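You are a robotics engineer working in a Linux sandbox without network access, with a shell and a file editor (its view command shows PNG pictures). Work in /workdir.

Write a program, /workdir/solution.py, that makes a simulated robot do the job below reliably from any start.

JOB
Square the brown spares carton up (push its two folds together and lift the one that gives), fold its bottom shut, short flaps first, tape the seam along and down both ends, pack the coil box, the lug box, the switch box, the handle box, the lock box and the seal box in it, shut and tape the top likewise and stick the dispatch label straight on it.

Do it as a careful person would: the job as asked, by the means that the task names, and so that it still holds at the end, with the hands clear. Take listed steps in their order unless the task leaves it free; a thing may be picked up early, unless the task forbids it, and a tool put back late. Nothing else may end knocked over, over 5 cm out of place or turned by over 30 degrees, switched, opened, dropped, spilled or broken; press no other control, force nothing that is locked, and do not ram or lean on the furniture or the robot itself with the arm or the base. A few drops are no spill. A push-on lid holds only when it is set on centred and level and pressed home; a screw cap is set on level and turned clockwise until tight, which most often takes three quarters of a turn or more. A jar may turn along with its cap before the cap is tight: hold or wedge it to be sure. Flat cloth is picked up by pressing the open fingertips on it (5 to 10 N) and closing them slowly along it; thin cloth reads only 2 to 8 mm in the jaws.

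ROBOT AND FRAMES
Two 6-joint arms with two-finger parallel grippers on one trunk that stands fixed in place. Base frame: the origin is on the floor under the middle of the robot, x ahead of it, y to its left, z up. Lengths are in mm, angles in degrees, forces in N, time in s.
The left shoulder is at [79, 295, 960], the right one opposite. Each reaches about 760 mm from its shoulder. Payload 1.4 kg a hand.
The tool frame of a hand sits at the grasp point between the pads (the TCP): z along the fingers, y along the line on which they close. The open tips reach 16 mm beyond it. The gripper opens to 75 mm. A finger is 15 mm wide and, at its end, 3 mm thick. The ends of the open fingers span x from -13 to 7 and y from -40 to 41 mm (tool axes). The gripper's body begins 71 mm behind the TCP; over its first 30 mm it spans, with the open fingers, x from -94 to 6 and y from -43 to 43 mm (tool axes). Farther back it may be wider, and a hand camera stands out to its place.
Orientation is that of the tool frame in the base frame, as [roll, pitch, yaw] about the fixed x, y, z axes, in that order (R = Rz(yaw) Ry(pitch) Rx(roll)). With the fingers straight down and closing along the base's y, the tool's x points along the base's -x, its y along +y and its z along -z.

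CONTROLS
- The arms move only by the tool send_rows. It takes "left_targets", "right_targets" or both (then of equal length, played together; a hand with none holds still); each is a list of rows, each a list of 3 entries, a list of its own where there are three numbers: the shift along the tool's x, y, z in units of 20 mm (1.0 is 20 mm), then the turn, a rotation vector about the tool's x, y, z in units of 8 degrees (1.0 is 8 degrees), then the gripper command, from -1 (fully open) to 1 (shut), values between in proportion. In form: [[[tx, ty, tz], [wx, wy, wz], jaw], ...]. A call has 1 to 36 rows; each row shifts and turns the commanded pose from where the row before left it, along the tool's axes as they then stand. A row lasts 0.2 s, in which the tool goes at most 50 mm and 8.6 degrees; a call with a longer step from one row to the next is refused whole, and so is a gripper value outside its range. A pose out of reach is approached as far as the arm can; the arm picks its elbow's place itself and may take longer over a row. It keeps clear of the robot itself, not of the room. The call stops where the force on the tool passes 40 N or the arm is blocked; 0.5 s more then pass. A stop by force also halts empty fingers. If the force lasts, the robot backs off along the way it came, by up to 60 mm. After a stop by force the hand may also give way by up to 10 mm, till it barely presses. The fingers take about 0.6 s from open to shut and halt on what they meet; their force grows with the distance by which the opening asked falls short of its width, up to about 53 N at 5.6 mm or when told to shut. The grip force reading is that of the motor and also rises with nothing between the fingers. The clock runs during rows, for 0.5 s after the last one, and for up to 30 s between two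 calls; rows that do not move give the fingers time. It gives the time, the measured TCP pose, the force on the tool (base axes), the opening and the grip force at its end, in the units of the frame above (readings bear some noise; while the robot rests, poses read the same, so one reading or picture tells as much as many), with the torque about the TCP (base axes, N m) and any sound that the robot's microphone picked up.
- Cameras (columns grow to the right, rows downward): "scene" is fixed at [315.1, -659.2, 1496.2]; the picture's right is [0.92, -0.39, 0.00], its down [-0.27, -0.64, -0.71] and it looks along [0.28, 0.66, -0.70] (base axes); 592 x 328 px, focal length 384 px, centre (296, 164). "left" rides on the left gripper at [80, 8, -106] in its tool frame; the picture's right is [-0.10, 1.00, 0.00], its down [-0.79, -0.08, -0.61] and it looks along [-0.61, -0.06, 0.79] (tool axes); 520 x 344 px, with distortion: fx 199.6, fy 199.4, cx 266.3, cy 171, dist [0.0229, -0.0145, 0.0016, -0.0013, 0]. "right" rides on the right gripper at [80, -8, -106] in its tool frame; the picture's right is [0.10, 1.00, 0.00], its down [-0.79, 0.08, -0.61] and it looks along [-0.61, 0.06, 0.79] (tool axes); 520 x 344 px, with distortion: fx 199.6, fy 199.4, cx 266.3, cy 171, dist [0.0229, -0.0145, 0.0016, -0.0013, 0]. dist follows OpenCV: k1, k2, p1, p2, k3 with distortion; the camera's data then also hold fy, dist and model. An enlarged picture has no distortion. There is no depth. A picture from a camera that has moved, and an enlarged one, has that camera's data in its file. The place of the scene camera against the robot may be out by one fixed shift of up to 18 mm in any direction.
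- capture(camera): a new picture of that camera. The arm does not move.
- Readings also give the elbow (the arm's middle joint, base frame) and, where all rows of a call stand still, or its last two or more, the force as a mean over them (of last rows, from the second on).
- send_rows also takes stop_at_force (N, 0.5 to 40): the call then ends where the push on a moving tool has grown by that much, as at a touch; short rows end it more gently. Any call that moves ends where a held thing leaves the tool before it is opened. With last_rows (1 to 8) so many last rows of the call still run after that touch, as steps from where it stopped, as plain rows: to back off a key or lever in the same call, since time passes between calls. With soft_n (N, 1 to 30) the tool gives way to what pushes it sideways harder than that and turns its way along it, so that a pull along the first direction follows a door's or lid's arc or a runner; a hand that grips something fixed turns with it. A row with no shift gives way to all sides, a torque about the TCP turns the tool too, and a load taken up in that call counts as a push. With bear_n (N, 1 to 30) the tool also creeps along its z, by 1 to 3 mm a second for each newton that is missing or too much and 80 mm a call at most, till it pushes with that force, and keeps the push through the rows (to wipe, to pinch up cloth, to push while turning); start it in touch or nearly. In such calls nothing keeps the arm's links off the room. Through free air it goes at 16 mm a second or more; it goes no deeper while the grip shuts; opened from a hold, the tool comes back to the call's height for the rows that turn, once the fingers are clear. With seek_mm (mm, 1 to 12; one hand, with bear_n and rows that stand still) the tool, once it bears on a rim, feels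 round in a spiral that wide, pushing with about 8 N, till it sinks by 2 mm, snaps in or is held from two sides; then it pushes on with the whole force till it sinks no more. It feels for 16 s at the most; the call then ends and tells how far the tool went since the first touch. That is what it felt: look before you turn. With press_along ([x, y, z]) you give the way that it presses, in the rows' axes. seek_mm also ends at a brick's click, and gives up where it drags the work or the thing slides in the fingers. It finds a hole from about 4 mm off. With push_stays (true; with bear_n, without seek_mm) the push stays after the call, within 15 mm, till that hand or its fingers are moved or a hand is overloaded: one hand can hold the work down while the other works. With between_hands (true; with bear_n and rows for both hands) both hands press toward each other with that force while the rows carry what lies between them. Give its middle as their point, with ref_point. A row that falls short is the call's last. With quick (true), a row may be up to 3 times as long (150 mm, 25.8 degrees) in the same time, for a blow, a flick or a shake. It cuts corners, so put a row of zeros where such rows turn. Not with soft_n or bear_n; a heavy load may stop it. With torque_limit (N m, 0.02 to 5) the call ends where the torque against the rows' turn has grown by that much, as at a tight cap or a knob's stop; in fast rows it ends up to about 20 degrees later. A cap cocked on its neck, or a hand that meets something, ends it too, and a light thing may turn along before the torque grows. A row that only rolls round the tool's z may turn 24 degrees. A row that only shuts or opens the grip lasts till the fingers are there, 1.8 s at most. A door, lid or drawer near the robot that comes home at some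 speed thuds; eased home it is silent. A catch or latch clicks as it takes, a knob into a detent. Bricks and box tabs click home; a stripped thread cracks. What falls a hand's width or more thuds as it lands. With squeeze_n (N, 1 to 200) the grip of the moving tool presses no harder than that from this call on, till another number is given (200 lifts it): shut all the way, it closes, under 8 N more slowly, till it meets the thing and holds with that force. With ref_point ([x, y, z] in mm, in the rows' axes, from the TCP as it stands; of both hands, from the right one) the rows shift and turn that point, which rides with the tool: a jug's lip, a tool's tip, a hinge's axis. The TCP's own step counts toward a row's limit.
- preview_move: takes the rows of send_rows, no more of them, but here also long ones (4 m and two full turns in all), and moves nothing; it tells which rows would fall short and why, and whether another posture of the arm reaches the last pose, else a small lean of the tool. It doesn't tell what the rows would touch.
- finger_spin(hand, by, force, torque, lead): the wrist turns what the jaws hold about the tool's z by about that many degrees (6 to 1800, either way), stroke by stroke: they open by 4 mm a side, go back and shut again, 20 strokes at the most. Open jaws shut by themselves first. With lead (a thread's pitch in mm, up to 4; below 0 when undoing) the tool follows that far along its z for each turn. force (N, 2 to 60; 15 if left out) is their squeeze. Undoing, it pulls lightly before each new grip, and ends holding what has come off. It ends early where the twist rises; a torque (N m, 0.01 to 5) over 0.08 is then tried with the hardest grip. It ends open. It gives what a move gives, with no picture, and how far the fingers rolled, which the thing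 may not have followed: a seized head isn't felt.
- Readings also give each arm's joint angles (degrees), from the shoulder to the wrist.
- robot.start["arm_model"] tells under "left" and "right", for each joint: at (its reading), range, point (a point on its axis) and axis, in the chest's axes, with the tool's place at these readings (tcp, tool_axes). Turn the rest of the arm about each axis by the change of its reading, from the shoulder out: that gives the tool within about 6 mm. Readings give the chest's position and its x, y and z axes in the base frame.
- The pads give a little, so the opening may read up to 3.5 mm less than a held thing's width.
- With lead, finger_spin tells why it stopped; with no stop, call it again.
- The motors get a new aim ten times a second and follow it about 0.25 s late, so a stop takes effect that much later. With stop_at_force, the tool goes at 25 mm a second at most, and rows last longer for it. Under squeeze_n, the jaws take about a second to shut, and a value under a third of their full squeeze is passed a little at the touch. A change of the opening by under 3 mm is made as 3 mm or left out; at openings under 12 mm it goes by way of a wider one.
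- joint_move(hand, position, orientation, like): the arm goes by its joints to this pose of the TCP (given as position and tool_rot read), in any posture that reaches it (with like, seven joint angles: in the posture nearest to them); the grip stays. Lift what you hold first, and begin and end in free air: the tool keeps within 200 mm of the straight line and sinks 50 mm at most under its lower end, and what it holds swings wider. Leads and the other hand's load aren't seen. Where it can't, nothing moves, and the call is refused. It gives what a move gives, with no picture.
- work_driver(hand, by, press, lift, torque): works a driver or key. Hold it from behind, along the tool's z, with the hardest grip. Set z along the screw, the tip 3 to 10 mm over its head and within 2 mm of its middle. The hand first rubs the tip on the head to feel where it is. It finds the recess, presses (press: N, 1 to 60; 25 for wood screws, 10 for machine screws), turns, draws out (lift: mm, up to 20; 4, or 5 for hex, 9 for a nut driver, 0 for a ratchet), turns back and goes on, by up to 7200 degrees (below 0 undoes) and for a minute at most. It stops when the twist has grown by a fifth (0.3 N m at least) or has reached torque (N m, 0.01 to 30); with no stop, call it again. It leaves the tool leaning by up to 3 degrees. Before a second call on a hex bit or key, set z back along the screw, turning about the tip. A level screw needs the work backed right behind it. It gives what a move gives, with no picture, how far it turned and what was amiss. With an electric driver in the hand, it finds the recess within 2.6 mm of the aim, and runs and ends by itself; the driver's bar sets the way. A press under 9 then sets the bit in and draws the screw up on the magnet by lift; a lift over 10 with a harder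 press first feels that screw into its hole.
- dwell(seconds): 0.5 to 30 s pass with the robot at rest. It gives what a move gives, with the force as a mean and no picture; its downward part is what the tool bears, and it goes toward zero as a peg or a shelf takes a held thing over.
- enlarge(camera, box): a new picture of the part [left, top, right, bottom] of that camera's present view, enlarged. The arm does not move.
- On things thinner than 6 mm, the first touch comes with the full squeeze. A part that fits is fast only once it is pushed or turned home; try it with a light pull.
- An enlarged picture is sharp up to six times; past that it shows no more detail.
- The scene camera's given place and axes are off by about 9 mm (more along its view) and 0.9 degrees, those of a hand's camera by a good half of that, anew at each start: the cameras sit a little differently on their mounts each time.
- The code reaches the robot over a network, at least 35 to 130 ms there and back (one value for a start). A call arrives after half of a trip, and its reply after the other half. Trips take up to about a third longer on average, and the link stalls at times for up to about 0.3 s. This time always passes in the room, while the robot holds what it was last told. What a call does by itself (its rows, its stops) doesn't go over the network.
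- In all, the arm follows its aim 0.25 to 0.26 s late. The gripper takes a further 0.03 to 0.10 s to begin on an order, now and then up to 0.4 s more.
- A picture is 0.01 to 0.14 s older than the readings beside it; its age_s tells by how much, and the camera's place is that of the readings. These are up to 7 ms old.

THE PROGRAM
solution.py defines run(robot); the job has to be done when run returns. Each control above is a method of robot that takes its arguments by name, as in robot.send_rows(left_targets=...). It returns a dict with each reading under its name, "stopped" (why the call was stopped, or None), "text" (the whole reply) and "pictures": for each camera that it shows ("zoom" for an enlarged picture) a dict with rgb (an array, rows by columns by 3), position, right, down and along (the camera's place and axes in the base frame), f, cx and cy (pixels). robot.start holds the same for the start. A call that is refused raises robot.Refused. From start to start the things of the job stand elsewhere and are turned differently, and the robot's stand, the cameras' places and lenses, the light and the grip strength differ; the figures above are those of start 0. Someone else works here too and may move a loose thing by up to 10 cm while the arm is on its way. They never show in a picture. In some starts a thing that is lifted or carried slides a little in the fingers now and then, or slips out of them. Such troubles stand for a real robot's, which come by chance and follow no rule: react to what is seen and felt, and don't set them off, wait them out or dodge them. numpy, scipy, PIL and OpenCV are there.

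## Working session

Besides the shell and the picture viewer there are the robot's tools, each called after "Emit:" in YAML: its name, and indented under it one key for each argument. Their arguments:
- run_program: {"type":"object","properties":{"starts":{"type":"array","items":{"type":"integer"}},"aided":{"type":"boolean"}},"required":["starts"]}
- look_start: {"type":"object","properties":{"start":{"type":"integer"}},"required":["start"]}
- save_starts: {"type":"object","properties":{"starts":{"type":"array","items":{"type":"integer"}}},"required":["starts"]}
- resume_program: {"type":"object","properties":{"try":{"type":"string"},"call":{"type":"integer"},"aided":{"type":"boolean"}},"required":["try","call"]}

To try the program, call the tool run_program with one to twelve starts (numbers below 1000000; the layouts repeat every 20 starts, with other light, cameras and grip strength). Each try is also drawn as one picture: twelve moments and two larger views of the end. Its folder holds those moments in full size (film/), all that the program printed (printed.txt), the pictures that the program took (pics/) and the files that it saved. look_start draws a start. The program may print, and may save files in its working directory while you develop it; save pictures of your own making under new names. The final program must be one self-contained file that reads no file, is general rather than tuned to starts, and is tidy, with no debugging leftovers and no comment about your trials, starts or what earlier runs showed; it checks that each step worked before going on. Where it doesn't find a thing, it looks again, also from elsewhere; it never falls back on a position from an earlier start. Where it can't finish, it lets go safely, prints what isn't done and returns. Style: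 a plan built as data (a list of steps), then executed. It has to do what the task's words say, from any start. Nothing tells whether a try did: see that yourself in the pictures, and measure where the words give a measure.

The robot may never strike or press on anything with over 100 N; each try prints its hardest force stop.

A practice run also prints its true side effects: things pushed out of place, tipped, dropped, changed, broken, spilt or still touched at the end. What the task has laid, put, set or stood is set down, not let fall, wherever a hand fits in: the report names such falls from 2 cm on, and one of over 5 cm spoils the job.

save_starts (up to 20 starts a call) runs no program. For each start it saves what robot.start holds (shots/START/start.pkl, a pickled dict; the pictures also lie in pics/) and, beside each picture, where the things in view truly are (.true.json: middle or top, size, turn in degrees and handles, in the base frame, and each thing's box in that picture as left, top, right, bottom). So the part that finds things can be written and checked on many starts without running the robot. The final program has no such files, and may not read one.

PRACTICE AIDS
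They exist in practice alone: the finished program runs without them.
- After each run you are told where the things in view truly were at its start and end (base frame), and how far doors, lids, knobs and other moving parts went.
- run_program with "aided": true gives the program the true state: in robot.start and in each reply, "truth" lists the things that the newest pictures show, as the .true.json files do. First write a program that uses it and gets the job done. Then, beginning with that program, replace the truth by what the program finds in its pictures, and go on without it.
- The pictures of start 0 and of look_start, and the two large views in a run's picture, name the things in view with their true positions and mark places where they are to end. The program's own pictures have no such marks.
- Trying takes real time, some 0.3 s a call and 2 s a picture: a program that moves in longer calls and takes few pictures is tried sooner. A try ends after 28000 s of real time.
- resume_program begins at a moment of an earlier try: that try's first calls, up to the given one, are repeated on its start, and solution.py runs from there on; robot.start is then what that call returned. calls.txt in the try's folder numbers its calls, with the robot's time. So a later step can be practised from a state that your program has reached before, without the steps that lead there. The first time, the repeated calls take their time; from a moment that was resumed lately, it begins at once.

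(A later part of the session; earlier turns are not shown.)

Emit:
run_program:
  starts: [32,34,36,37,38,39,40,41,45,47,48,49]
  aided: true

```text
start 32: the program ran to its end; ended at 1064 s after 646 calls; force stops 0; side effects: none; picture: runs/075_start32/film.png
truly, at the start (base frame, mm): brown spares carton middle [490.0, -46.0, 742.0], turned -69.0 degrees; coil box middle [525.0, 384.0, 759.0], turned -177.0 degrees; brown spares carton inside top [449.0, -62.0, 818.0], turned -69.0 degrees; lug box middle [492.0, 127.0, 757.0], turned -71.0 degrees; switch box middle [548.0, 256.0, 755.0], turned -138.0 degrees; handle box middle [448.0, 239.0, 754.0], turned -12.0 degrees; lock box middle [407.0, 338.0, 753.0], turned 171.0 degrees; seal box middle [404.0, 130.0, 752.0], turned -47.0 degrees; dispatch label middle [728.0, 149.0, 815.0], turned -63.0 degrees; brown spares carton left bottom flap middle [398.0, -44.0, 748.0], turned to 0.0 degrees (shut 90.0, open 0.0); brown spares carton front bottom flap middle [407.0, -78.0, 742.0], turned to 0.0 degrees (shut 90.0, open 0.0); brown spares carton left wall middle [478.0, -14.0, 748.0], turned to 2.0 degrees (shut 90.0, open 0.0); brown spares carton back bottom flap middle [460.0, -218.0, 751.0], turned to 0.0 degrees (shut 90.0, open 0.0); brown spares carton left top flap middle [557.0, 17.0, 748.0], turned to 0.0 degrees (shut 90.0, open 0.0); brown spares carton back wall middle [543.0, -187.0, 751.0], turned to 178.0 degrees (shut 90.0, open 0.0); brown spares carton front top flap middle [573.0, -15.0, 742.0], turned to 0.0 degrees (shut 90.0, open 0.0)
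truly, at the end (base frame, mm): brown spares carton middle [514.0, -140.0, 792.0], turned -89.0 degrees; coil box middle [405.0, -146.0, 763.0], turned -177.0 degrees; brown spares carton inside top [437.0, -141.0, 748.0], turned -89.0 degrees; lug box middle [467.0, -148.0, 763.0], turned 0.0 degrees; switch box middle [454.0, 49.0, 755.0], turned -99.0 degrees; handle box middle [448.0, 239.0, 754.0], turned -12.0 degrees; lock box middle [407.0, 338.0, 753.0], turned 171.0 degrees; seal box middle [404.0, 130.0, 752.0], turned -47.0 degrees; dispatch label middle [728.0, 149.0, 815.0], turned -63.0 degrees; brown spares carton back top flap middle [361.0, -149.0, 881.0], turned to 0.1 degrees (shut 90.0, open 0.0); brown spares carton right top flap middle [439.0, -256.0, 877.0], turned to -0.0 degrees (shut 90.0, open 0.0); brown spares carton left top flap middle [436.0, -33.0, 877.0], turned to 0.0 degrees (shut 90.0, open 0.0); brown spares carton back wall middle [361.0, -149.0, 792.0], turned to 92.6 degrees (shut 90.0, open 0.0); brown spares carton right wall middle [439.0, -256.0, 792.0], turned to 87.4 degrees (shut 90.0, open 0.0); brown spares carton front top flap middle [514.0, -140.0, 881.0], turned to -0.0 degrees (shut 90.0, open 0.0); brown spares carton left wall middle [436.0, -33.0, 792.0], turned to 87.4 degrees (shut 90.0, open 0.0)
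truly, parts that move: brown spares carton left bottom flap turns from 90 (shut) to 0 (open) degrees: 0 at the start, 0 to 149.2 on the way, 89.9 at the end; brown spares carton front bottom flap turns from 90 (shut) to 0 (open) degrees: 0 at the start, 0 to 90.3 on the way, 90.2 at the end; brown spares carton left wall turns from 90 (shut) to 0 (open) degrees: 2 at the start, 2 to 101 on the way, 87.4 at the end; brown spares carton back bottom flap turns from 90 (shut) to 0 (open) degrees: 0 at the start, 0 to 90.3 on the way, 90.2 at the end; brown spares carton left top flap turns from 90 (shut) to 0 (open) degrees: 0 at the start, 0 to 0 on the way, 0 at the end; brown spares carton back wall turns from 90 (shut) to 0 (open) degrees: 178 at the start, 45 to 178 on the way, 92.6 at the end; brown spares carton front top flap turns from 90 (shut) to 0 (open) degrees: 0 at the start, -0.1 to 10.4 on the way, -0 at the end; brown spares carton back top flap turns from 90 (shut) to 0 (open) degrees: 0 at the start, 0 to 4.6 on the way, 0.1 at the end
FAILED 21 pack the switch box

start 34: the program ran to its end; ended at 430 s after 259 calls; force stops 0; side effects: none; picture: runs/075_start34/film.png
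truly, at the start (base frame, mm): coil box middle [500.0, 120.0, 759.0], turned 128.0 degrees; brown spares carton inside top [382.0, -296.0, 818.0], turned -61.0 degrees; lug box middle [437.0, -27.0, 757.0], turned 172.0 degrees; switch box middle [543.0, -96.0, 755.0], turned -101.0 degrees; handle box middle [387.0, 205.0, 754.0], turned -132.0 degrees; lock box middle [412.0, 78.0, 753.0], turned -88.0 degrees; seal box middle [340.0, 52.0, 752.0], turned -103.0 degrees; dispatch label middle [651.0, -3.0, 815.0], turned -99.0 degrees; brown spares carton left bottom flap middle [330.0, -284.0, 748.0], turned to 0.0 degrees (shut 90.0, open 0.0); brown spares carton front bottom flap middle [343.0, -317.0, 742.0], turned to 0.0 degrees (shut 90.0, open 0.0); brown spares carton left wall middle [404.0, -243.0, 748.0], turned to 2.0 degrees (shut 90.0, open 0.0); brown spares carton back bottom flap middle [416.0, -448.0, 751.0], turned to 0.0 degrees (shut 90.0, open 0.0); brown spares carton left top flap middle [479.0, -203.0, 748.0], turned to 0.0 degrees (shut 90.0, open 0.0); brown spares carton front top flap middle [499.0, -231.0, 742.0], turned to 0.0 degrees (shut 90.0, open 0.0); brown spares carton back wall middle [493.0, -406.0, 751.0], turned to 178.0 degrees (shut 90.0, open 0.0); brown spares carton back top flap middle [571.0, -363.0, 751.0], turned to 0.0 degrees (shut 90.0, open 0.0)
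truly, at the end (base frame, mm): brown spares carton middle [403.0, -151.0, 742.0], turned -99.0 degrees; coil box middle [471.0, 125.0, 759.0], turned -41.0 degrees; brown spares carton inside top [359.0, -144.0, 818.0], turned -99.0 degrees; lug box middle [400.0, 301.0, 757.0], turned 179.0 degrees; switch box middle [575.0, 100.0, 755.0], turned -61.0 degrees; handle box middle [387.0, 205.0, 754.0], turned -132.0 degrees; lock box middle [473.0, 226.0, 753.0], turned 0.0 degrees; seal box middle [353.0, 127.0, 752.0], turned -121.0 degrees; dispatch label middle [651.0, -3.0, 815.0], turned -99.0 degrees; brown spares carton back bottom flap middle [290.0, -284.0, 751.0], turned to 0.4 degrees (shut 90.0, open 0.0); brown spares carton back wall middle [378.0, -299.0, 751.0], turned to 178.0 degrees (shut 90.0, open 0.0); brown spares carton front bottom flap middle [315.0, -136.0, 742.0], turned to 0.0 degrees (shut 90.0, open 0.0); brown spares carton left bottom flap middle [325.0, -102.0, 748.0], turned to 0.3 degrees (shut 90.0, open 0.0); brown spares carton back top flap middle [466.0, -313.0, 751.0], turned to 0.0 degrees (shut 90.0, open 0.0)
truly, parts that move: brown spares carton left bottom flap turns from 90 (shut) to 0 (open) degrees: 0 at the start, 0 to 0.4 on the way, 0.3 at the end; brown spares carton front bottom flap turns from 90 (shut) to 0 (open) degrees: 0 at the start, 0 to 0 on the way, 0 at the end; brown spares carton left wall turns from 90 (shut) to 0 (open) degrees: 2 at the start, 2 to 2 on the way, 2 at the end; brown spares carton back bottom flap turns from 90 (shut) to 0 (open) degrees: 0 at the start, 0 to 0.5 on the way, 0.4 at the end; brown spares carton left top flap turns from 90 (shut) to 0 (open) degrees: 0 at the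 start, 0 to 0.3 on the way, 0.2 at the end; brown spares carton front top flap turns from 90 (shut) to 0 (open) degrees: 0 at the start, 0 to 0 on the way, 0 at the end; brown spares carton back wall turns from 90 (shut) to 0 (open) degrees: 178 at the start, 178 to 178 on the way, 178 at the end; brown spares carton back top flap turns from 90 (shut) to 0 (open) degrees: 0 at the start, 0 to 0 on the way, 0 at the end
FAILED 2 slide the flat carton into reach

start 36: the simulator could not run this start; take another

start 37: the simulator could not run this start; take another

start 38: the program ran to its end; ended at 2150 s after 1188 calls; force stops 0; side effects: none; picture: runs/075_start38/film.png
truly, at the start (base frame, mm): brown spares carton middle [504.0, -191.0, 742.0], turned -93.0 degrees; coil box middle [515.0, 125.0, 759.0], turned -159.0 degrees; brown spares carton inside top [459.0, -189.0, 818.0], turned -93.0 degrees; lug box middle [670.0, 185.0, 757.0], turned 63.0 degrees; switch box middle [425.0, 175.0, 755.0], turned -39.0 degrees; handle box middle [622.0, 1.0, 754.0], turned 22.0 degrees; lock box middle [422.0, 70.0, 753.0], turned 39.0 degrees; seal box middle [525.0, 10.0, 752.0], turned 61.0 degrees; dispatch label middle [711.0, 37.0, 815.0], turned -87.0 degrees; brown spares carton left bottom flap middle [421.0, -152.0, 748.0], turned to 0.0 degrees (shut 90.0, open 0.0); brown spares carton front bottom flap middle [415.0, -187.0, 742.0], turned to 0.0 degrees (shut 90.0, open 0.0); brown spares carton left wall middle [506.0, -156.0, 748.0], turned to 2.0 degrees (shut 90.0, open 0.0); brown spares carton back bottom flap middle [408.0, -337.0, 751.0], turned to 0.0 degrees (shut 90.0, open 0.0); brown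 spares carton back wall middle [496.0, -341.0, 751.0], turned to 178.0 degrees (shut 90.0, open 0.0); brown spares carton left top flap middle [590.0, -160.0, 748.0], turned to 0.0 degrees (shut 90.0, open 0.0); brown spares carton front top flap middle [593.0, -196.0, 742.0], turned to 0.0 degrees (shut 90.0, open 0.0)
truly, at the end (base frame, mm): brown spares carton middle [486.0, -55.0, 792.0], turned -38.0 degrees; seal box middle [519.0, -142.0, 759.0], turned -127.0 degrees; dispatch label middle [461.0, -85.0, 845.0], turned -128.0 degrees; brown spares carton back top flap middle [415.0, -146.0, 843.0], turned to 90.2 degrees (shut 90.0, open 0.0); brown spares carton back wall middle [391.0, -176.0, 792.0], turned to 90.4 degrees (shut 90.0, open 0.0); brown spares carton left top flap middle [381.0, -70.0, 839.0], turned to 89.9 degrees (shut 90.0, open 0.0); brown spares carton left wall middle [351.0, -46.0, 792.0], turned to 89.6 degrees (shut 90.0, open 0.0); brown spares carton right top flap middle [496.0, -161.0, 839.0], turned to 89.9 degrees (shut 90.0, open 0.0); brown spares carton front top flap middle [462.0, -85.0, 843.0], turned to 90.2 degrees (shut 90.0, open 0.0); brown spares carton back bottom flap middle [415.0, -146.0, 742.0], turned to 90.0 degrees (shut 90.0, open 0.0); brown spares carton right wall middle [526.0, -185.0, 792.0], turned to 89.6 degrees (shut 90.0, open 0.0)
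truly, parts that move: brown spares carton left bottom flap turns from 90 (shut) to 0 (open) degrees: 0 at the start, 0 to 159.2 on the way, 89.7 at the end; brown spares carton front bottom flap turns from 90 (shut) to 0 (open) degrees: 0 at the start, -5.6 to 90.3 on the way, 90 at the end; brown spares carton left wall turns from 90 (shut) to 0 (open) degrees: 2 at the start, 2 to 101.1 on the way, 89.6 at the end; brown spares carton back bottom flap turns from 90 (shut) to 0 (open) degrees: 0 at the start, -6.6 to 90.3 on the way, 90 at the end; brown spares carton back wall turns from 90 (shut) to 0 (open) degrees: 178 at the start, 45 to 178 on the way, 90.4 at the end; brown spares carton left top flap turns from 90 (shut) to 0 (open) degrees: 0 at the start, 0 to 143.7 on the way, 89.9 at the end; brown spares carton front top flap turns from 90 (shut) to 0 (open) degrees: 0 at the start, -1.6 to 90.3 on the way, 90.2 at the end; brown spares carton back top flap turns from 90 (shut) to 0 (open) degrees: 0 at the start, -0.5 to 90.3 on the way, 90.2 at the end

start 39: the program ran to its end; ended at 679 s after 330 calls; force stops 0; side effects: none; picture: runs/075_start39/film.png
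truly, at the start (base frame, mm): brown spares carton middle [412.0, -77.0, 742.0], turned -75.0 degrees; coil box middle [507.0, 230.0, 759.0], turned 13.0 degrees; brown spares carton inside top [369.0, -88.0, 818.0], turned -75.0 degrees; lug box middle [433.0, 352.0, 757.0], turned 109.0 degrees; switch box middle [623.0, 252.0, 755.0], turned -62.0 degrees; handle box middle [352.0, 271.0, 754.0], turned -2.0 degrees; lock box middle [515.0, 114.0, 753.0], turned -55.0 degrees; seal box middle [368.0, 113.0, 752.0], turned 112.0 degrees; dispatch label middle [630.0, 122.0, 815.0], turned -92.0 degrees; brown spares carton left bottom flap middle [321.0, -64.0, 748.0], turned to 0.0 degrees (shut 90.0, open 0.0); brown spares carton front bottom flap middle [326.0, -99.0, 742.0], turned to 0.0 degrees (shut 90.0, open 0.0); brown spares carton left wall middle [403.0, -43.0, 748.0], turned to 2.0 degrees (shut 90.0, open 0.0); brown spares carton back bottom flap middle [364.0, -244.0, 751.0], turned to 0.0 degrees (shut 90.0, open 0.0); brown spares carton left top flap middle [485.0, -21.0, 748.0], turned to 0.0 degrees (shut 90.0, open 0.0); brown spares carton back wall middle [450.0, -222.0, 751.0], turned to 178.0 degrees (shut 90.0, open 0.0); brown spares carton front top flap middle [498.0, -54.0, 742.0], turned to 0.0 degrees (shut 90.0, open 0.0)
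truly, at the end (base frame, mm): brown spares carton middle [385.0, -208.0, 866.0], turned -32.0 degrees; coil box middle [507.0, 230.0, 759.0], turned 13.0 degrees; brown spares carton inside top [426.0, -143.0, 911.0], turned -32.0 degrees; lug box middle [433.0, 352.0, 757.0], turned 109.0 degrees; switch box middle [623.0, 252.0, 755.0], turned -62.0 degrees; handle box middle [352.0, 271.0, 754.0], turned -2.0 degrees; lock box middle [422.0, 247.0, 753.0], turned -99.0 degrees; seal box middle [371.0, 174.0, 752.0], turned -40.0 degrees; dispatch label middle [630.0, 122.0, 815.0], turned -92.0 degrees; brown spares carton front bottom flap middle [400.0, -185.0, 943.0], turned to 46.1 degrees (shut 90.0, open 0.0); brown spares carton left bottom flap middle [366.0, -107.0, 912.0], turned to 92.2 degrees (shut 90.0, open 0.0); brown spares carton left wall middle [335.0, -85.0, 866.0], turned to 87.4 degrees (shut 90.0, open 0.0); brown spares carton right bottom flap middle [492.0, -183.0, 914.0], turned to 88.4 degrees (shut 90.0, open 0.0); brown spares carton back bottom flap middle [472.0, -84.0, 955.0], turned to 3.0 degrees (shut 90.0, open 0.0); brown spares carton front top flap middle [387.0, -204.0, 778.0], turned to 6.1 degrees (shut 90.0, open 0.0); brown spares carton right wall middle [524.0, -205.0, 866.0], turned to 87.4 degrees (shut 90.0, open 0.0)
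truly, parts that move: brown spares carton left bottom flap turns from 90 (shut) to 0 (open) degrees: 0 at the start, 0 to 152.5 on the way, 92.2 at the end; brown spares carton front bottom flap turns from 90 (shut) to 0 (open) degrees: 0 at the start, 0 to 83 on the way, 46.1 at the end; brown spares carton left wall turns from 90 (shut) to 0 (open) degrees: 2 at the start, 2 to 101.7 on the way, 87.4 at the end; brown spares carton back bottom flap turns from 90 (shut) to 0 (open) degrees: 0 at the start, 0 to 13.6 on the way, 3 at the end; brown spares carton left top flap turns from 90 (shut) to 0 (open) degrees: 0 at the start, 0 to 0 on the way, 0 at the end; brown spares carton back wall turns from 90 (shut) to 0 (open) degrees: 178 at the start, 45 to 178 on the way, 92.6 at the end; brown spares carton front top flap turns from 90 (shut) to 0 (open) degrees: 0 at the start, 0 to 9.1 on the way, 6.1 at the end; brown spares carton back top flap turns from 90 (shut) to 0 (open) degrees: 0 at the start, -3 to 1.7 on the way, 0.5 at the end
FAILED 9 fold the long bottom flaps

start 40: the program ran to its end; ended at 1548 s after 841 calls; force stops 0; side effects: none; picture: runs/075_start40/film.png
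truly, at the start (base frame, mm): brown spares carton middle [493.0, -65.0, 742.0], turned -75.0 degrees; coil box middle [620.0, 199.0, 759.0], turned -93.0 degrees; brown spares carton inside top [450.0, -76.0, 818.0], turned -75.0 degrees; lug box middle [615.0, 103.0, 757.0], turned 108.0 degrees; switch box middle [524.0, 132.0, 755.0], turned -177.0 degrees; handle box middle [436.0, 208.0, 754.0], turned -80.0 degrees; lock box middle [573.0, 320.0, 753.0], turned -13.0 degrees; seal box middle [492.0, 302.0, 752.0], turned -3.0 degrees; dispatch label middle [725.0, 154.0, 815.0], turned -79.0 degrees; brown spares carton left bottom flap middle [402.0, -53.0, 748.0], turned to 0.0 degrees (shut 90.0, open 0.0); brown spares carton front bottom flap middle [407.0, -88.0, 742.0], turned to 0.0 degrees (shut 90.0, open 0.0); brown spares carton left wall middle [484.0, -31.0, 748.0], turned to 2.0 degrees (shut 90.0, open 0.0); brown spares carton back bottom flap middle [445.0, -233.0, 751.0], turned to 0.0 degrees (shut 90.0, open 0.0); brown spares carton back wall middle [531.0, -210.0, 751.0], turned to 178.0 degrees (shut 90.0, open 0.0); brown spares carton left top flap middle [567.0, -10.0, 748.0], turned to 0.0 degrees (shut 90.0, open 0.0); brown spares carton front top flap middle [579.0, -43.0, 742.0], turned to 0.0 degrees (shut 90.0, open 0.0)
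truly, at the end (base frame, mm): brown spares carton middle [469.0, -76.0, 792.0], turned -34.0 degrees; seal box middle [527.0, -138.0, 759.0], turned -124.0 degrees; dispatch label middle [725.0, 154.0, 815.0], turned -79.0 degrees; brown spares carton back top flap middle [389.0, -205.0, 882.0], turned to 1.3 degrees (shut 90.0, open 0.0); brown spares carton back wall middle [388.0, -206.0, 793.0], turned to 92.5 degrees (shut 90.0, open 0.0); brown spares carton left top flap middle [369.0, -98.0, 840.0], turned to 88.5 degrees (shut 90.0, open 0.0); brown spares carton front top flap middle [455.0, -97.0, 871.0], turned to 42.4 degrees (shut 90.0, open 0.0); brown spares carton right top flap middle [489.0, -183.0, 844.0], turned to 83.6 degrees (shut 90.0, open 0.0); brown spares carton left wall middle [336.0, -78.0, 793.0], turned to 87.5 degrees (shut 90.0, open 0.0)
truly, parts that move: brown spares carton left bottom flap turns from 90 (shut) to 0 (open) degrees: 0 at the start, 0 to 155.7 on the way, 89.7 at the end; brown spares carton front bottom flap turns from 90 (shut) to 0 (open) degrees: 0 at the start, -2.5 to 90.3 on the way, 89.8 at the end; brown spares carton left wall turns from 90 (shut) to 0 (open) degrees: 2 at the start, 2 to 101.7 on the way, 87.5 at the end; brown spares carton back bottom flap turns from 90 (shut) to 0 (open) degrees: 0 at the start, -3 to 90.3 on the way, 90 at the end; brown spares carton back wall turns from 90 (shut) to 0 (open) degrees: 178 at the start, 45 to 178 on the way, 92.5 at the end; brown spares carton left top flap turns from 90 (shut) to 0 (open) degrees: 0 at the start, -1 to 143.7 on the way, 88.5 at the end; brown spares carton front top flap turns from 90 (shut) to 0 (open) degrees: 0 at the start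, -1.5 to 90.3 on the way, 42.4 at the end; brown spares carton back top flap turns from 90 (shut) to 0 (open) degrees: 0 at the start, -1.1 to 11.1 on the way, 1.3 at the end
FAILED 28 fold the long top flaps

start 41: the simulator could not run this start; take another

start 45: the program ran to its end; ended at 2245 s after 1221 calls; force stops 0; side effects: none; picture: runs/075_start45/film.png
truly, at the start (base frame, mm): coil box middle [556.0, 253.0, 759.0], turned -175.0 degrees; brown spares carton inside top [475.0, -178.0, 818.0], turned -92.0 degrees; lug box middle [531.0, 6.0, 757.0], turned -16.0 degrees; switch box middle [646.0, 160.0, 755.0], turned 164.0 degrees; handle box middle [419.0, 165.0, 754.0], turned -153.0 degrees; lock box middle [434.0, 65.0, 753.0], turned -102.0 degrees; seal box middle [452.0, -4.0, 752.0], turned 55.0 degrees; dispatch label middle [680.0, 4.0, 815.0], turned -60.0 degrees; brown spares carton front bottom flap middle [431.0, -177.0, 742.0], turned to 0.0 degrees (shut 90.0, open 0.0); brown spares carton left bottom flap middle [436.0, -142.0, 748.0], turned to 0.0 degrees (shut 90.0, open 0.0); brown spares carton back bottom flap middle [426.0, -327.0, 751.0], turned to 0.0 degrees (shut 90.0, open 0.0); brown spares carton left wall middle [521.0, -144.0, 748.0], turned to 2.0 degrees (shut 90.0, open 0.0); brown spares carton back wall middle [515.0, -329.0, 751.0], turned to 178.0 degrees (shut 90.0, open 0.0); brown spares carton left top flap middle [605.0, -147.0, 748.0], turned to 0.0 degrees (shut 90.0, open 0.0); brown spares carton front top flap middle [608.0, -182.0, 742.0], turned to 0.0 degrees (shut 90.0, open 0.0); brown spares carton back top flap middle [604.0, -332.0, 751.0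], turned to 0.0 degrees (shut 90.0, open 0.0)
truly, at the end (base frame, mm): brown spares carton middle [468.0, -82.0, 792.0], turned -34.0 degrees; seal box middle [509.0, -163.0, 759.0], turned -123.0 degrees; dispatch label middle [443.0, -118.0, 845.0], turned -125.0 degrees; brown spares carton back top flap middle [404.0, -178.0, 843.0], turned to 90.3 degrees (shut 90.0, open 0.0); brown spares carton left top flap middle [364.0, -104.0, 839.0], turned to 90.0 degrees (shut 90.0, open 0.0); brown spares carton back wall middle [382.0, -210.0, 792.0], turned to 90.6 degrees (shut 90.0, open 0.0); brown spares carton front top flap middle [446.0, -114.0, 843.0], turned to 90.2 degrees (shut 90.0, open 0.0); brown spares carton right top flap middle [486.0, -187.0, 839.0], turned to 90.0 degrees (shut 90.0, open 0.0); brown spares carton left wall middle [332.0, -83.0, 792.0], turned to 89.4 degrees (shut 90.0, open 0.0); brown spares carton back bottom flap middle [404.0, -178.0, 742.0], turned to 90.0 degrees (shut 90.0, open 0.0); brown spares carton right wall middle [518.0, -209.0, 792.0], turned to 89.4 degrees (shut 90.0, open 0.0)
truly, parts that move: brown spares carton front bottom flap turns from 90 (shut) to 0 (open) degrees: 0 at the start, 0 to 90.7 on the way, 90 at the end; brown spares carton left bottom flap turns from 90 (shut) to 0 (open) degrees: 0 at the start, 0 to 158.6 on the way, 89.7 at the end; brown spares carton back bottom flap turns from 90 (shut) to 0 (open) degrees: 0 at the start, 0 to 90.6 on the way, 90 at the end; brown spares carton left wall turns from 90 (shut) to 0 (open) degrees: 2 at the start, 2 to 101.6 on the way, 89.4 at the end; brown spares carton back wall turns from 90 (shut) to 0 (open) degrees: 178 at the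 start, 45 to 178 on the way, 90.6 at the end; brown spares carton left top flap turns from 90 (shut) to 0 (open) degrees: 0 at the start, -0.6 to 143.4 on the way, 90 at the end; brown spares carton front top flap turns from 90 (shut) to 0 (open) degrees: 0 at the start, -3.5 to 90.3 on the way, 90.2 at the end; brown spares carton back top flap turns from 90 (shut) to 0 (open) degrees: 0 at the start, 0 to 90.3 on the way, 90.3 at the end

start 47: the program ran to its end; ended at 671 s after 369 calls; force stops 0; side effects: none; picture: runs/075_start47/film.png
truly, at the start (base frame, mm): brown spares carton middle [430.0, -90.0, 742.0], turned -90.0 degrees; coil box middle [488.0, 293.0, 759.0], turned -1.0 degrees; brown spares carton inside top [385.0, -90.0, 818.0], turned -90.0 degrees; lug box middle [342.0, 326.0, 757.0], turned 164.0 degrees; switch box middle [434.0, 60.0, 755.0], turned 12.0 degrees; handle box middle [275.0, 266.0, 754.0], turned -1.0 degrees; lock box middle [288.0, 160.0, 753.0], turned 34.0 degrees; seal box middle [414.0, 139.0, 752.0], turned 17.0 degrees; dispatch label middle [590.0, 130.0, 815.0], turned -90.0 degrees; brown spares carton left bottom flap middle [345.0, -55.0, 748.0], turned to 0.0 degrees (shut 90.0, open 0.0); brown spares carton front bottom flap middle [341.0, -90.0, 742.0], turned to 0.0 degrees (shut 90.0, open 0.0); brown spares carton left wall middle [430.0, -55.0, 748.0], turned to 2.0 degrees (shut 90.0, open 0.0); brown spares carton back bottom flap middle [341.0, -240.0, 751.0], turned to 0.0 degrees (shut 90.0, open 0.0); brown spares carton right bottom flap middle [345.0, -275.0, 744.0], turned to -0.0 degrees (shut 90.0, open 0.0); brown spares carton back wall middle [430.0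, -240.0, 751.0], turned to 178.0 degrees (shut 90.0, open 0.0); brown spares carton left top flap middle [515.0, -55.0, 748.0], turned to 0.0 degrees (shut 90.0, open 0.0)
truly, at the end (base frame, mm): brown spares carton middle [374.0, -212.0, 866.0], turned -33.0 degrees; coil box middle [488.0, 293.0, 759.0], turned -1.0 degrees; brown spares carton inside top [416.0, -147.0, 911.0], turned -33.0 degrees; lug box middle [342.0, 326.0, 757.0], turned 164.0 degrees; switch box middle [378.0, 225.0, 755.0], turned -1.0 degrees; handle box middle [275.0, 266.0, 754.0], turned -1.0 degrees; lock box middle [288.0, 160.0, 753.0], turned 34.0 degrees; seal box middle [414.0, 139.0, 752.0], turned 17.0 degrees; dispatch label middle [590.0, 130.0, 815.0], turned -90.0 degrees; brown spares carton front bottom flap middle [395.0, -180.0, 917.0], turned to 90.4 degrees (shut 90.0, open 0.0); brown spares carton left bottom flap middle [355.0, -110.0, 911.0], turned to 93.4 degrees (shut 90.0, open 0.0); brown spares carton left wall middle [323.0, -88.0, 866.0], turned to 88.1 degrees (shut 90.0, open 0.0); brown spares carton back bottom flap middle [440.0, -117.0, 917.0], turned to 90.3 degrees (shut 90.0, open 0.0); brown spares carton right bottom flap middle [480.0, -187.0, 913.0], turned to 91.1 degrees (shut 90.0, open 0.0); brown spares carton front top flap middle [375.0, -211.0, 778.0], turned to 1.9 degrees (shut 90.0, open 0.0); brown spares carton right wall middle [512.0, -209.0, 866.0], turned to 88.1 degrees (shut 90.0, open 0.0)
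truly, parts that move: brown spares carton left bottom flap turns from 90 (shut) to 0 (open) degrees: 0 at the start, 0 to 154 on the way, 93.4 at the end; brown spares carton front bottom flap turns from 90 (shut) to 0 (open) degrees: 0 at the start, 0 to 90.4 on the way, 90.4 at the end; brown spares carton left wall turns from 90 (shut) to 0 (open) degrees: 2 at the start, 2 to 101.3 on the way, 88.1 at the end; brown spares carton back bottom flap turns from 90 (shut) to 0 (open) degrees: 0 at the start, 0 to 90.4 on the way, 90.3 at the end; brown spares carton right bottom flap turns from 90 (shut) to 0 (open) degrees: -0 at the start, -0 to 143.4 on the way, 91.1 at the end; brown spares carton back wall turns from 90 (shut) to 0 (open) degrees: 178 at the start, 45 to 178 on the way, 91.9 at the end; brown spares carton left top flap turns from 90 (shut) to 0 (open) degrees: 0 at the start, 0 to 0 on the way, 0 at the end; brown spares carton front top flap turns from 90 (shut) to 0 (open) degrees: 0 at the start, 0 to 3.2 on the way, 1.9 at the end
FAILED 13 tape the right end of the bottom

start 48: the simulator could not run this start; take another

start 49: the program ran to its end; ended at 439 s after 221 calls; force stops 0; side effects: none; picture: runs/075_start49/film.png
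truly, at the start (base frame, mm): brown spares carton middle [477.0, -241.0, 742.0], turned -77.0 degrees; coil box middle [449.0, 150.0, 759.0], turned 6.0 degrees; brown spares carton inside top [434.0, -250.0, 818.0], turned -77.0 degrees; lug box middle [576.0, 98.0, 757.0], turned 117.0 degrees; switch box middle [470.0, -58.0, 755.0], turned 173.0 degrees; handle box middle [336.0, 131.0, 754.0], turned -73.0 degrees; lock box middle [420.0, 55.0, 753.0], turned -129.0 degrees; seal box middle [327.0, -99.0, 752.0], turned 79.0 degrees; dispatch label middle [563.0, -22.0, 815.0], turned -85.0 degrees; brown spares carton front bottom flap middle [391.0, -260.0, 742.0], turned to 0.0 degrees (shut 90.0, open 0.0); brown spares carton left bottom flap middle [387.0, -225.0, 748.0], turned to 0.0 degrees (shut 90.0, open 0.0); brown spares carton back bottom flap middle [424.0, -406.0, 751.0], turned to 0.0 degrees (shut 90.0, open 0.0); brown spares carton left wall middle [470.0, -206.0, 748.0], turned to 2.0 degrees (shut 90.0, open 0.0); brown spares carton back wall middle [510.0, -387.0, 751.0], turned to 178.0 degrees (shut 90.0, open 0.0); brown spares carton left top flap middle [553.0, -188.0, 748.0], turned to 0.0 degrees (shut 90.0, open 0.0); brown spares carton front top flap middle [564.0, -221.0, 742.0], turned to 0.0 degrees (shut 90.0, open 0.0)
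truly, at the end (base frame, mm): brown spares carton middle [337.0, -33.0, 742.0], turned -87.0 degrees; coil box middle [449.0, 150.0, 759.0], turned 6.0 degrees; brown spares carton inside top [293.0, -35.0, 818.0], turned -87.0 degrees; lug box middle [576.0, 98.0, 757.0], turned 117.0 degrees; switch box middle [448.0, 248.0, 755.0], turned 159.0 degrees; handle box middle [307.0, 148.0, 754.0], turned -83.0 degrees; lock box middle [371.0, 247.0, 753.0], turned 179.0 degrees; seal box middle [298.0, 197.0, 752.0], turned -20.0 degrees; dispatch label middle [563.0, -22.0, 815.0], turned -85.0 degrees; brown spares carton back bottom flap middle [256.0, -180.0, 792.0], turned to -0.0 degrees (shut 90.0, open 0.0); brown spares carton right bottom flap middle [262.0, -219.0, 765.0], turned to 0.4 degrees (shut 90.0, open 0.0); brown spares carton back wall middle [345.0, -175.0, 792.0], turned to 162.2 degrees (shut 90.0, open 0.0); brown spares carton right wall middle [347.0, -215.0, 765.0], turned to 17.8 degrees (shut 90.0, open 0.0); brown spares carton left wall middle [335.0, 6.0, 768.0], turned to 17.8 degrees (shut 90.0, open 0.0); brown spares carton left bottom flap middle [251.0, 2.0, 769.0], turned to -0.0 degrees (shut 90.0, open 0.0); brown spares carton left top flap middle [420.0, 11.0, 768.0], turned to 0.3 degrees (shut 90.0, open 0.0)
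truly, parts that move: brown spares carton front bottom flap turns from 90 (shut) to 0 (open) degrees: 0 at the start, 0 to 0.6 on the way, 0.6 at the end; brown spares carton left bottom flap turns from 90 (shut) to 0 (open) degrees: 0 at the start, -0.1 to 0 on the way, -0 at the end; brown spares carton back bottom flap turns from 90 (shut) to 0 (open) degrees: 0 at the start, 0 to 0 on the way, -0 at the end; brown spares carton left wall turns from 90 (shut) to 0 (open) degrees: 2 at the start, 2 to 90.3 on the way, 17.8 at the end; brown spares carton back wall turns from 90 (shut) to 0 (open) degrees: 178 at the start, 89.7 to 178 on the way, 162.2 at the end; brown spares carton left top flap turns from 90 (shut) to 0 (open) degrees: 0 at the start, 0 to 0.3 on the way, 0.3 at the end; brown spares carton front top flap turns from 90 (shut) to 0 (open) degrees: 0 at the start, 0 to 0.2 on the way, 0.2 at the end; brown spares carton back top flap turns from 90 (shut) to 0 (open) degrees: 0 at the start, 0 to 0 on the way, 0 at the end
FAILED 5 square the carton up
```

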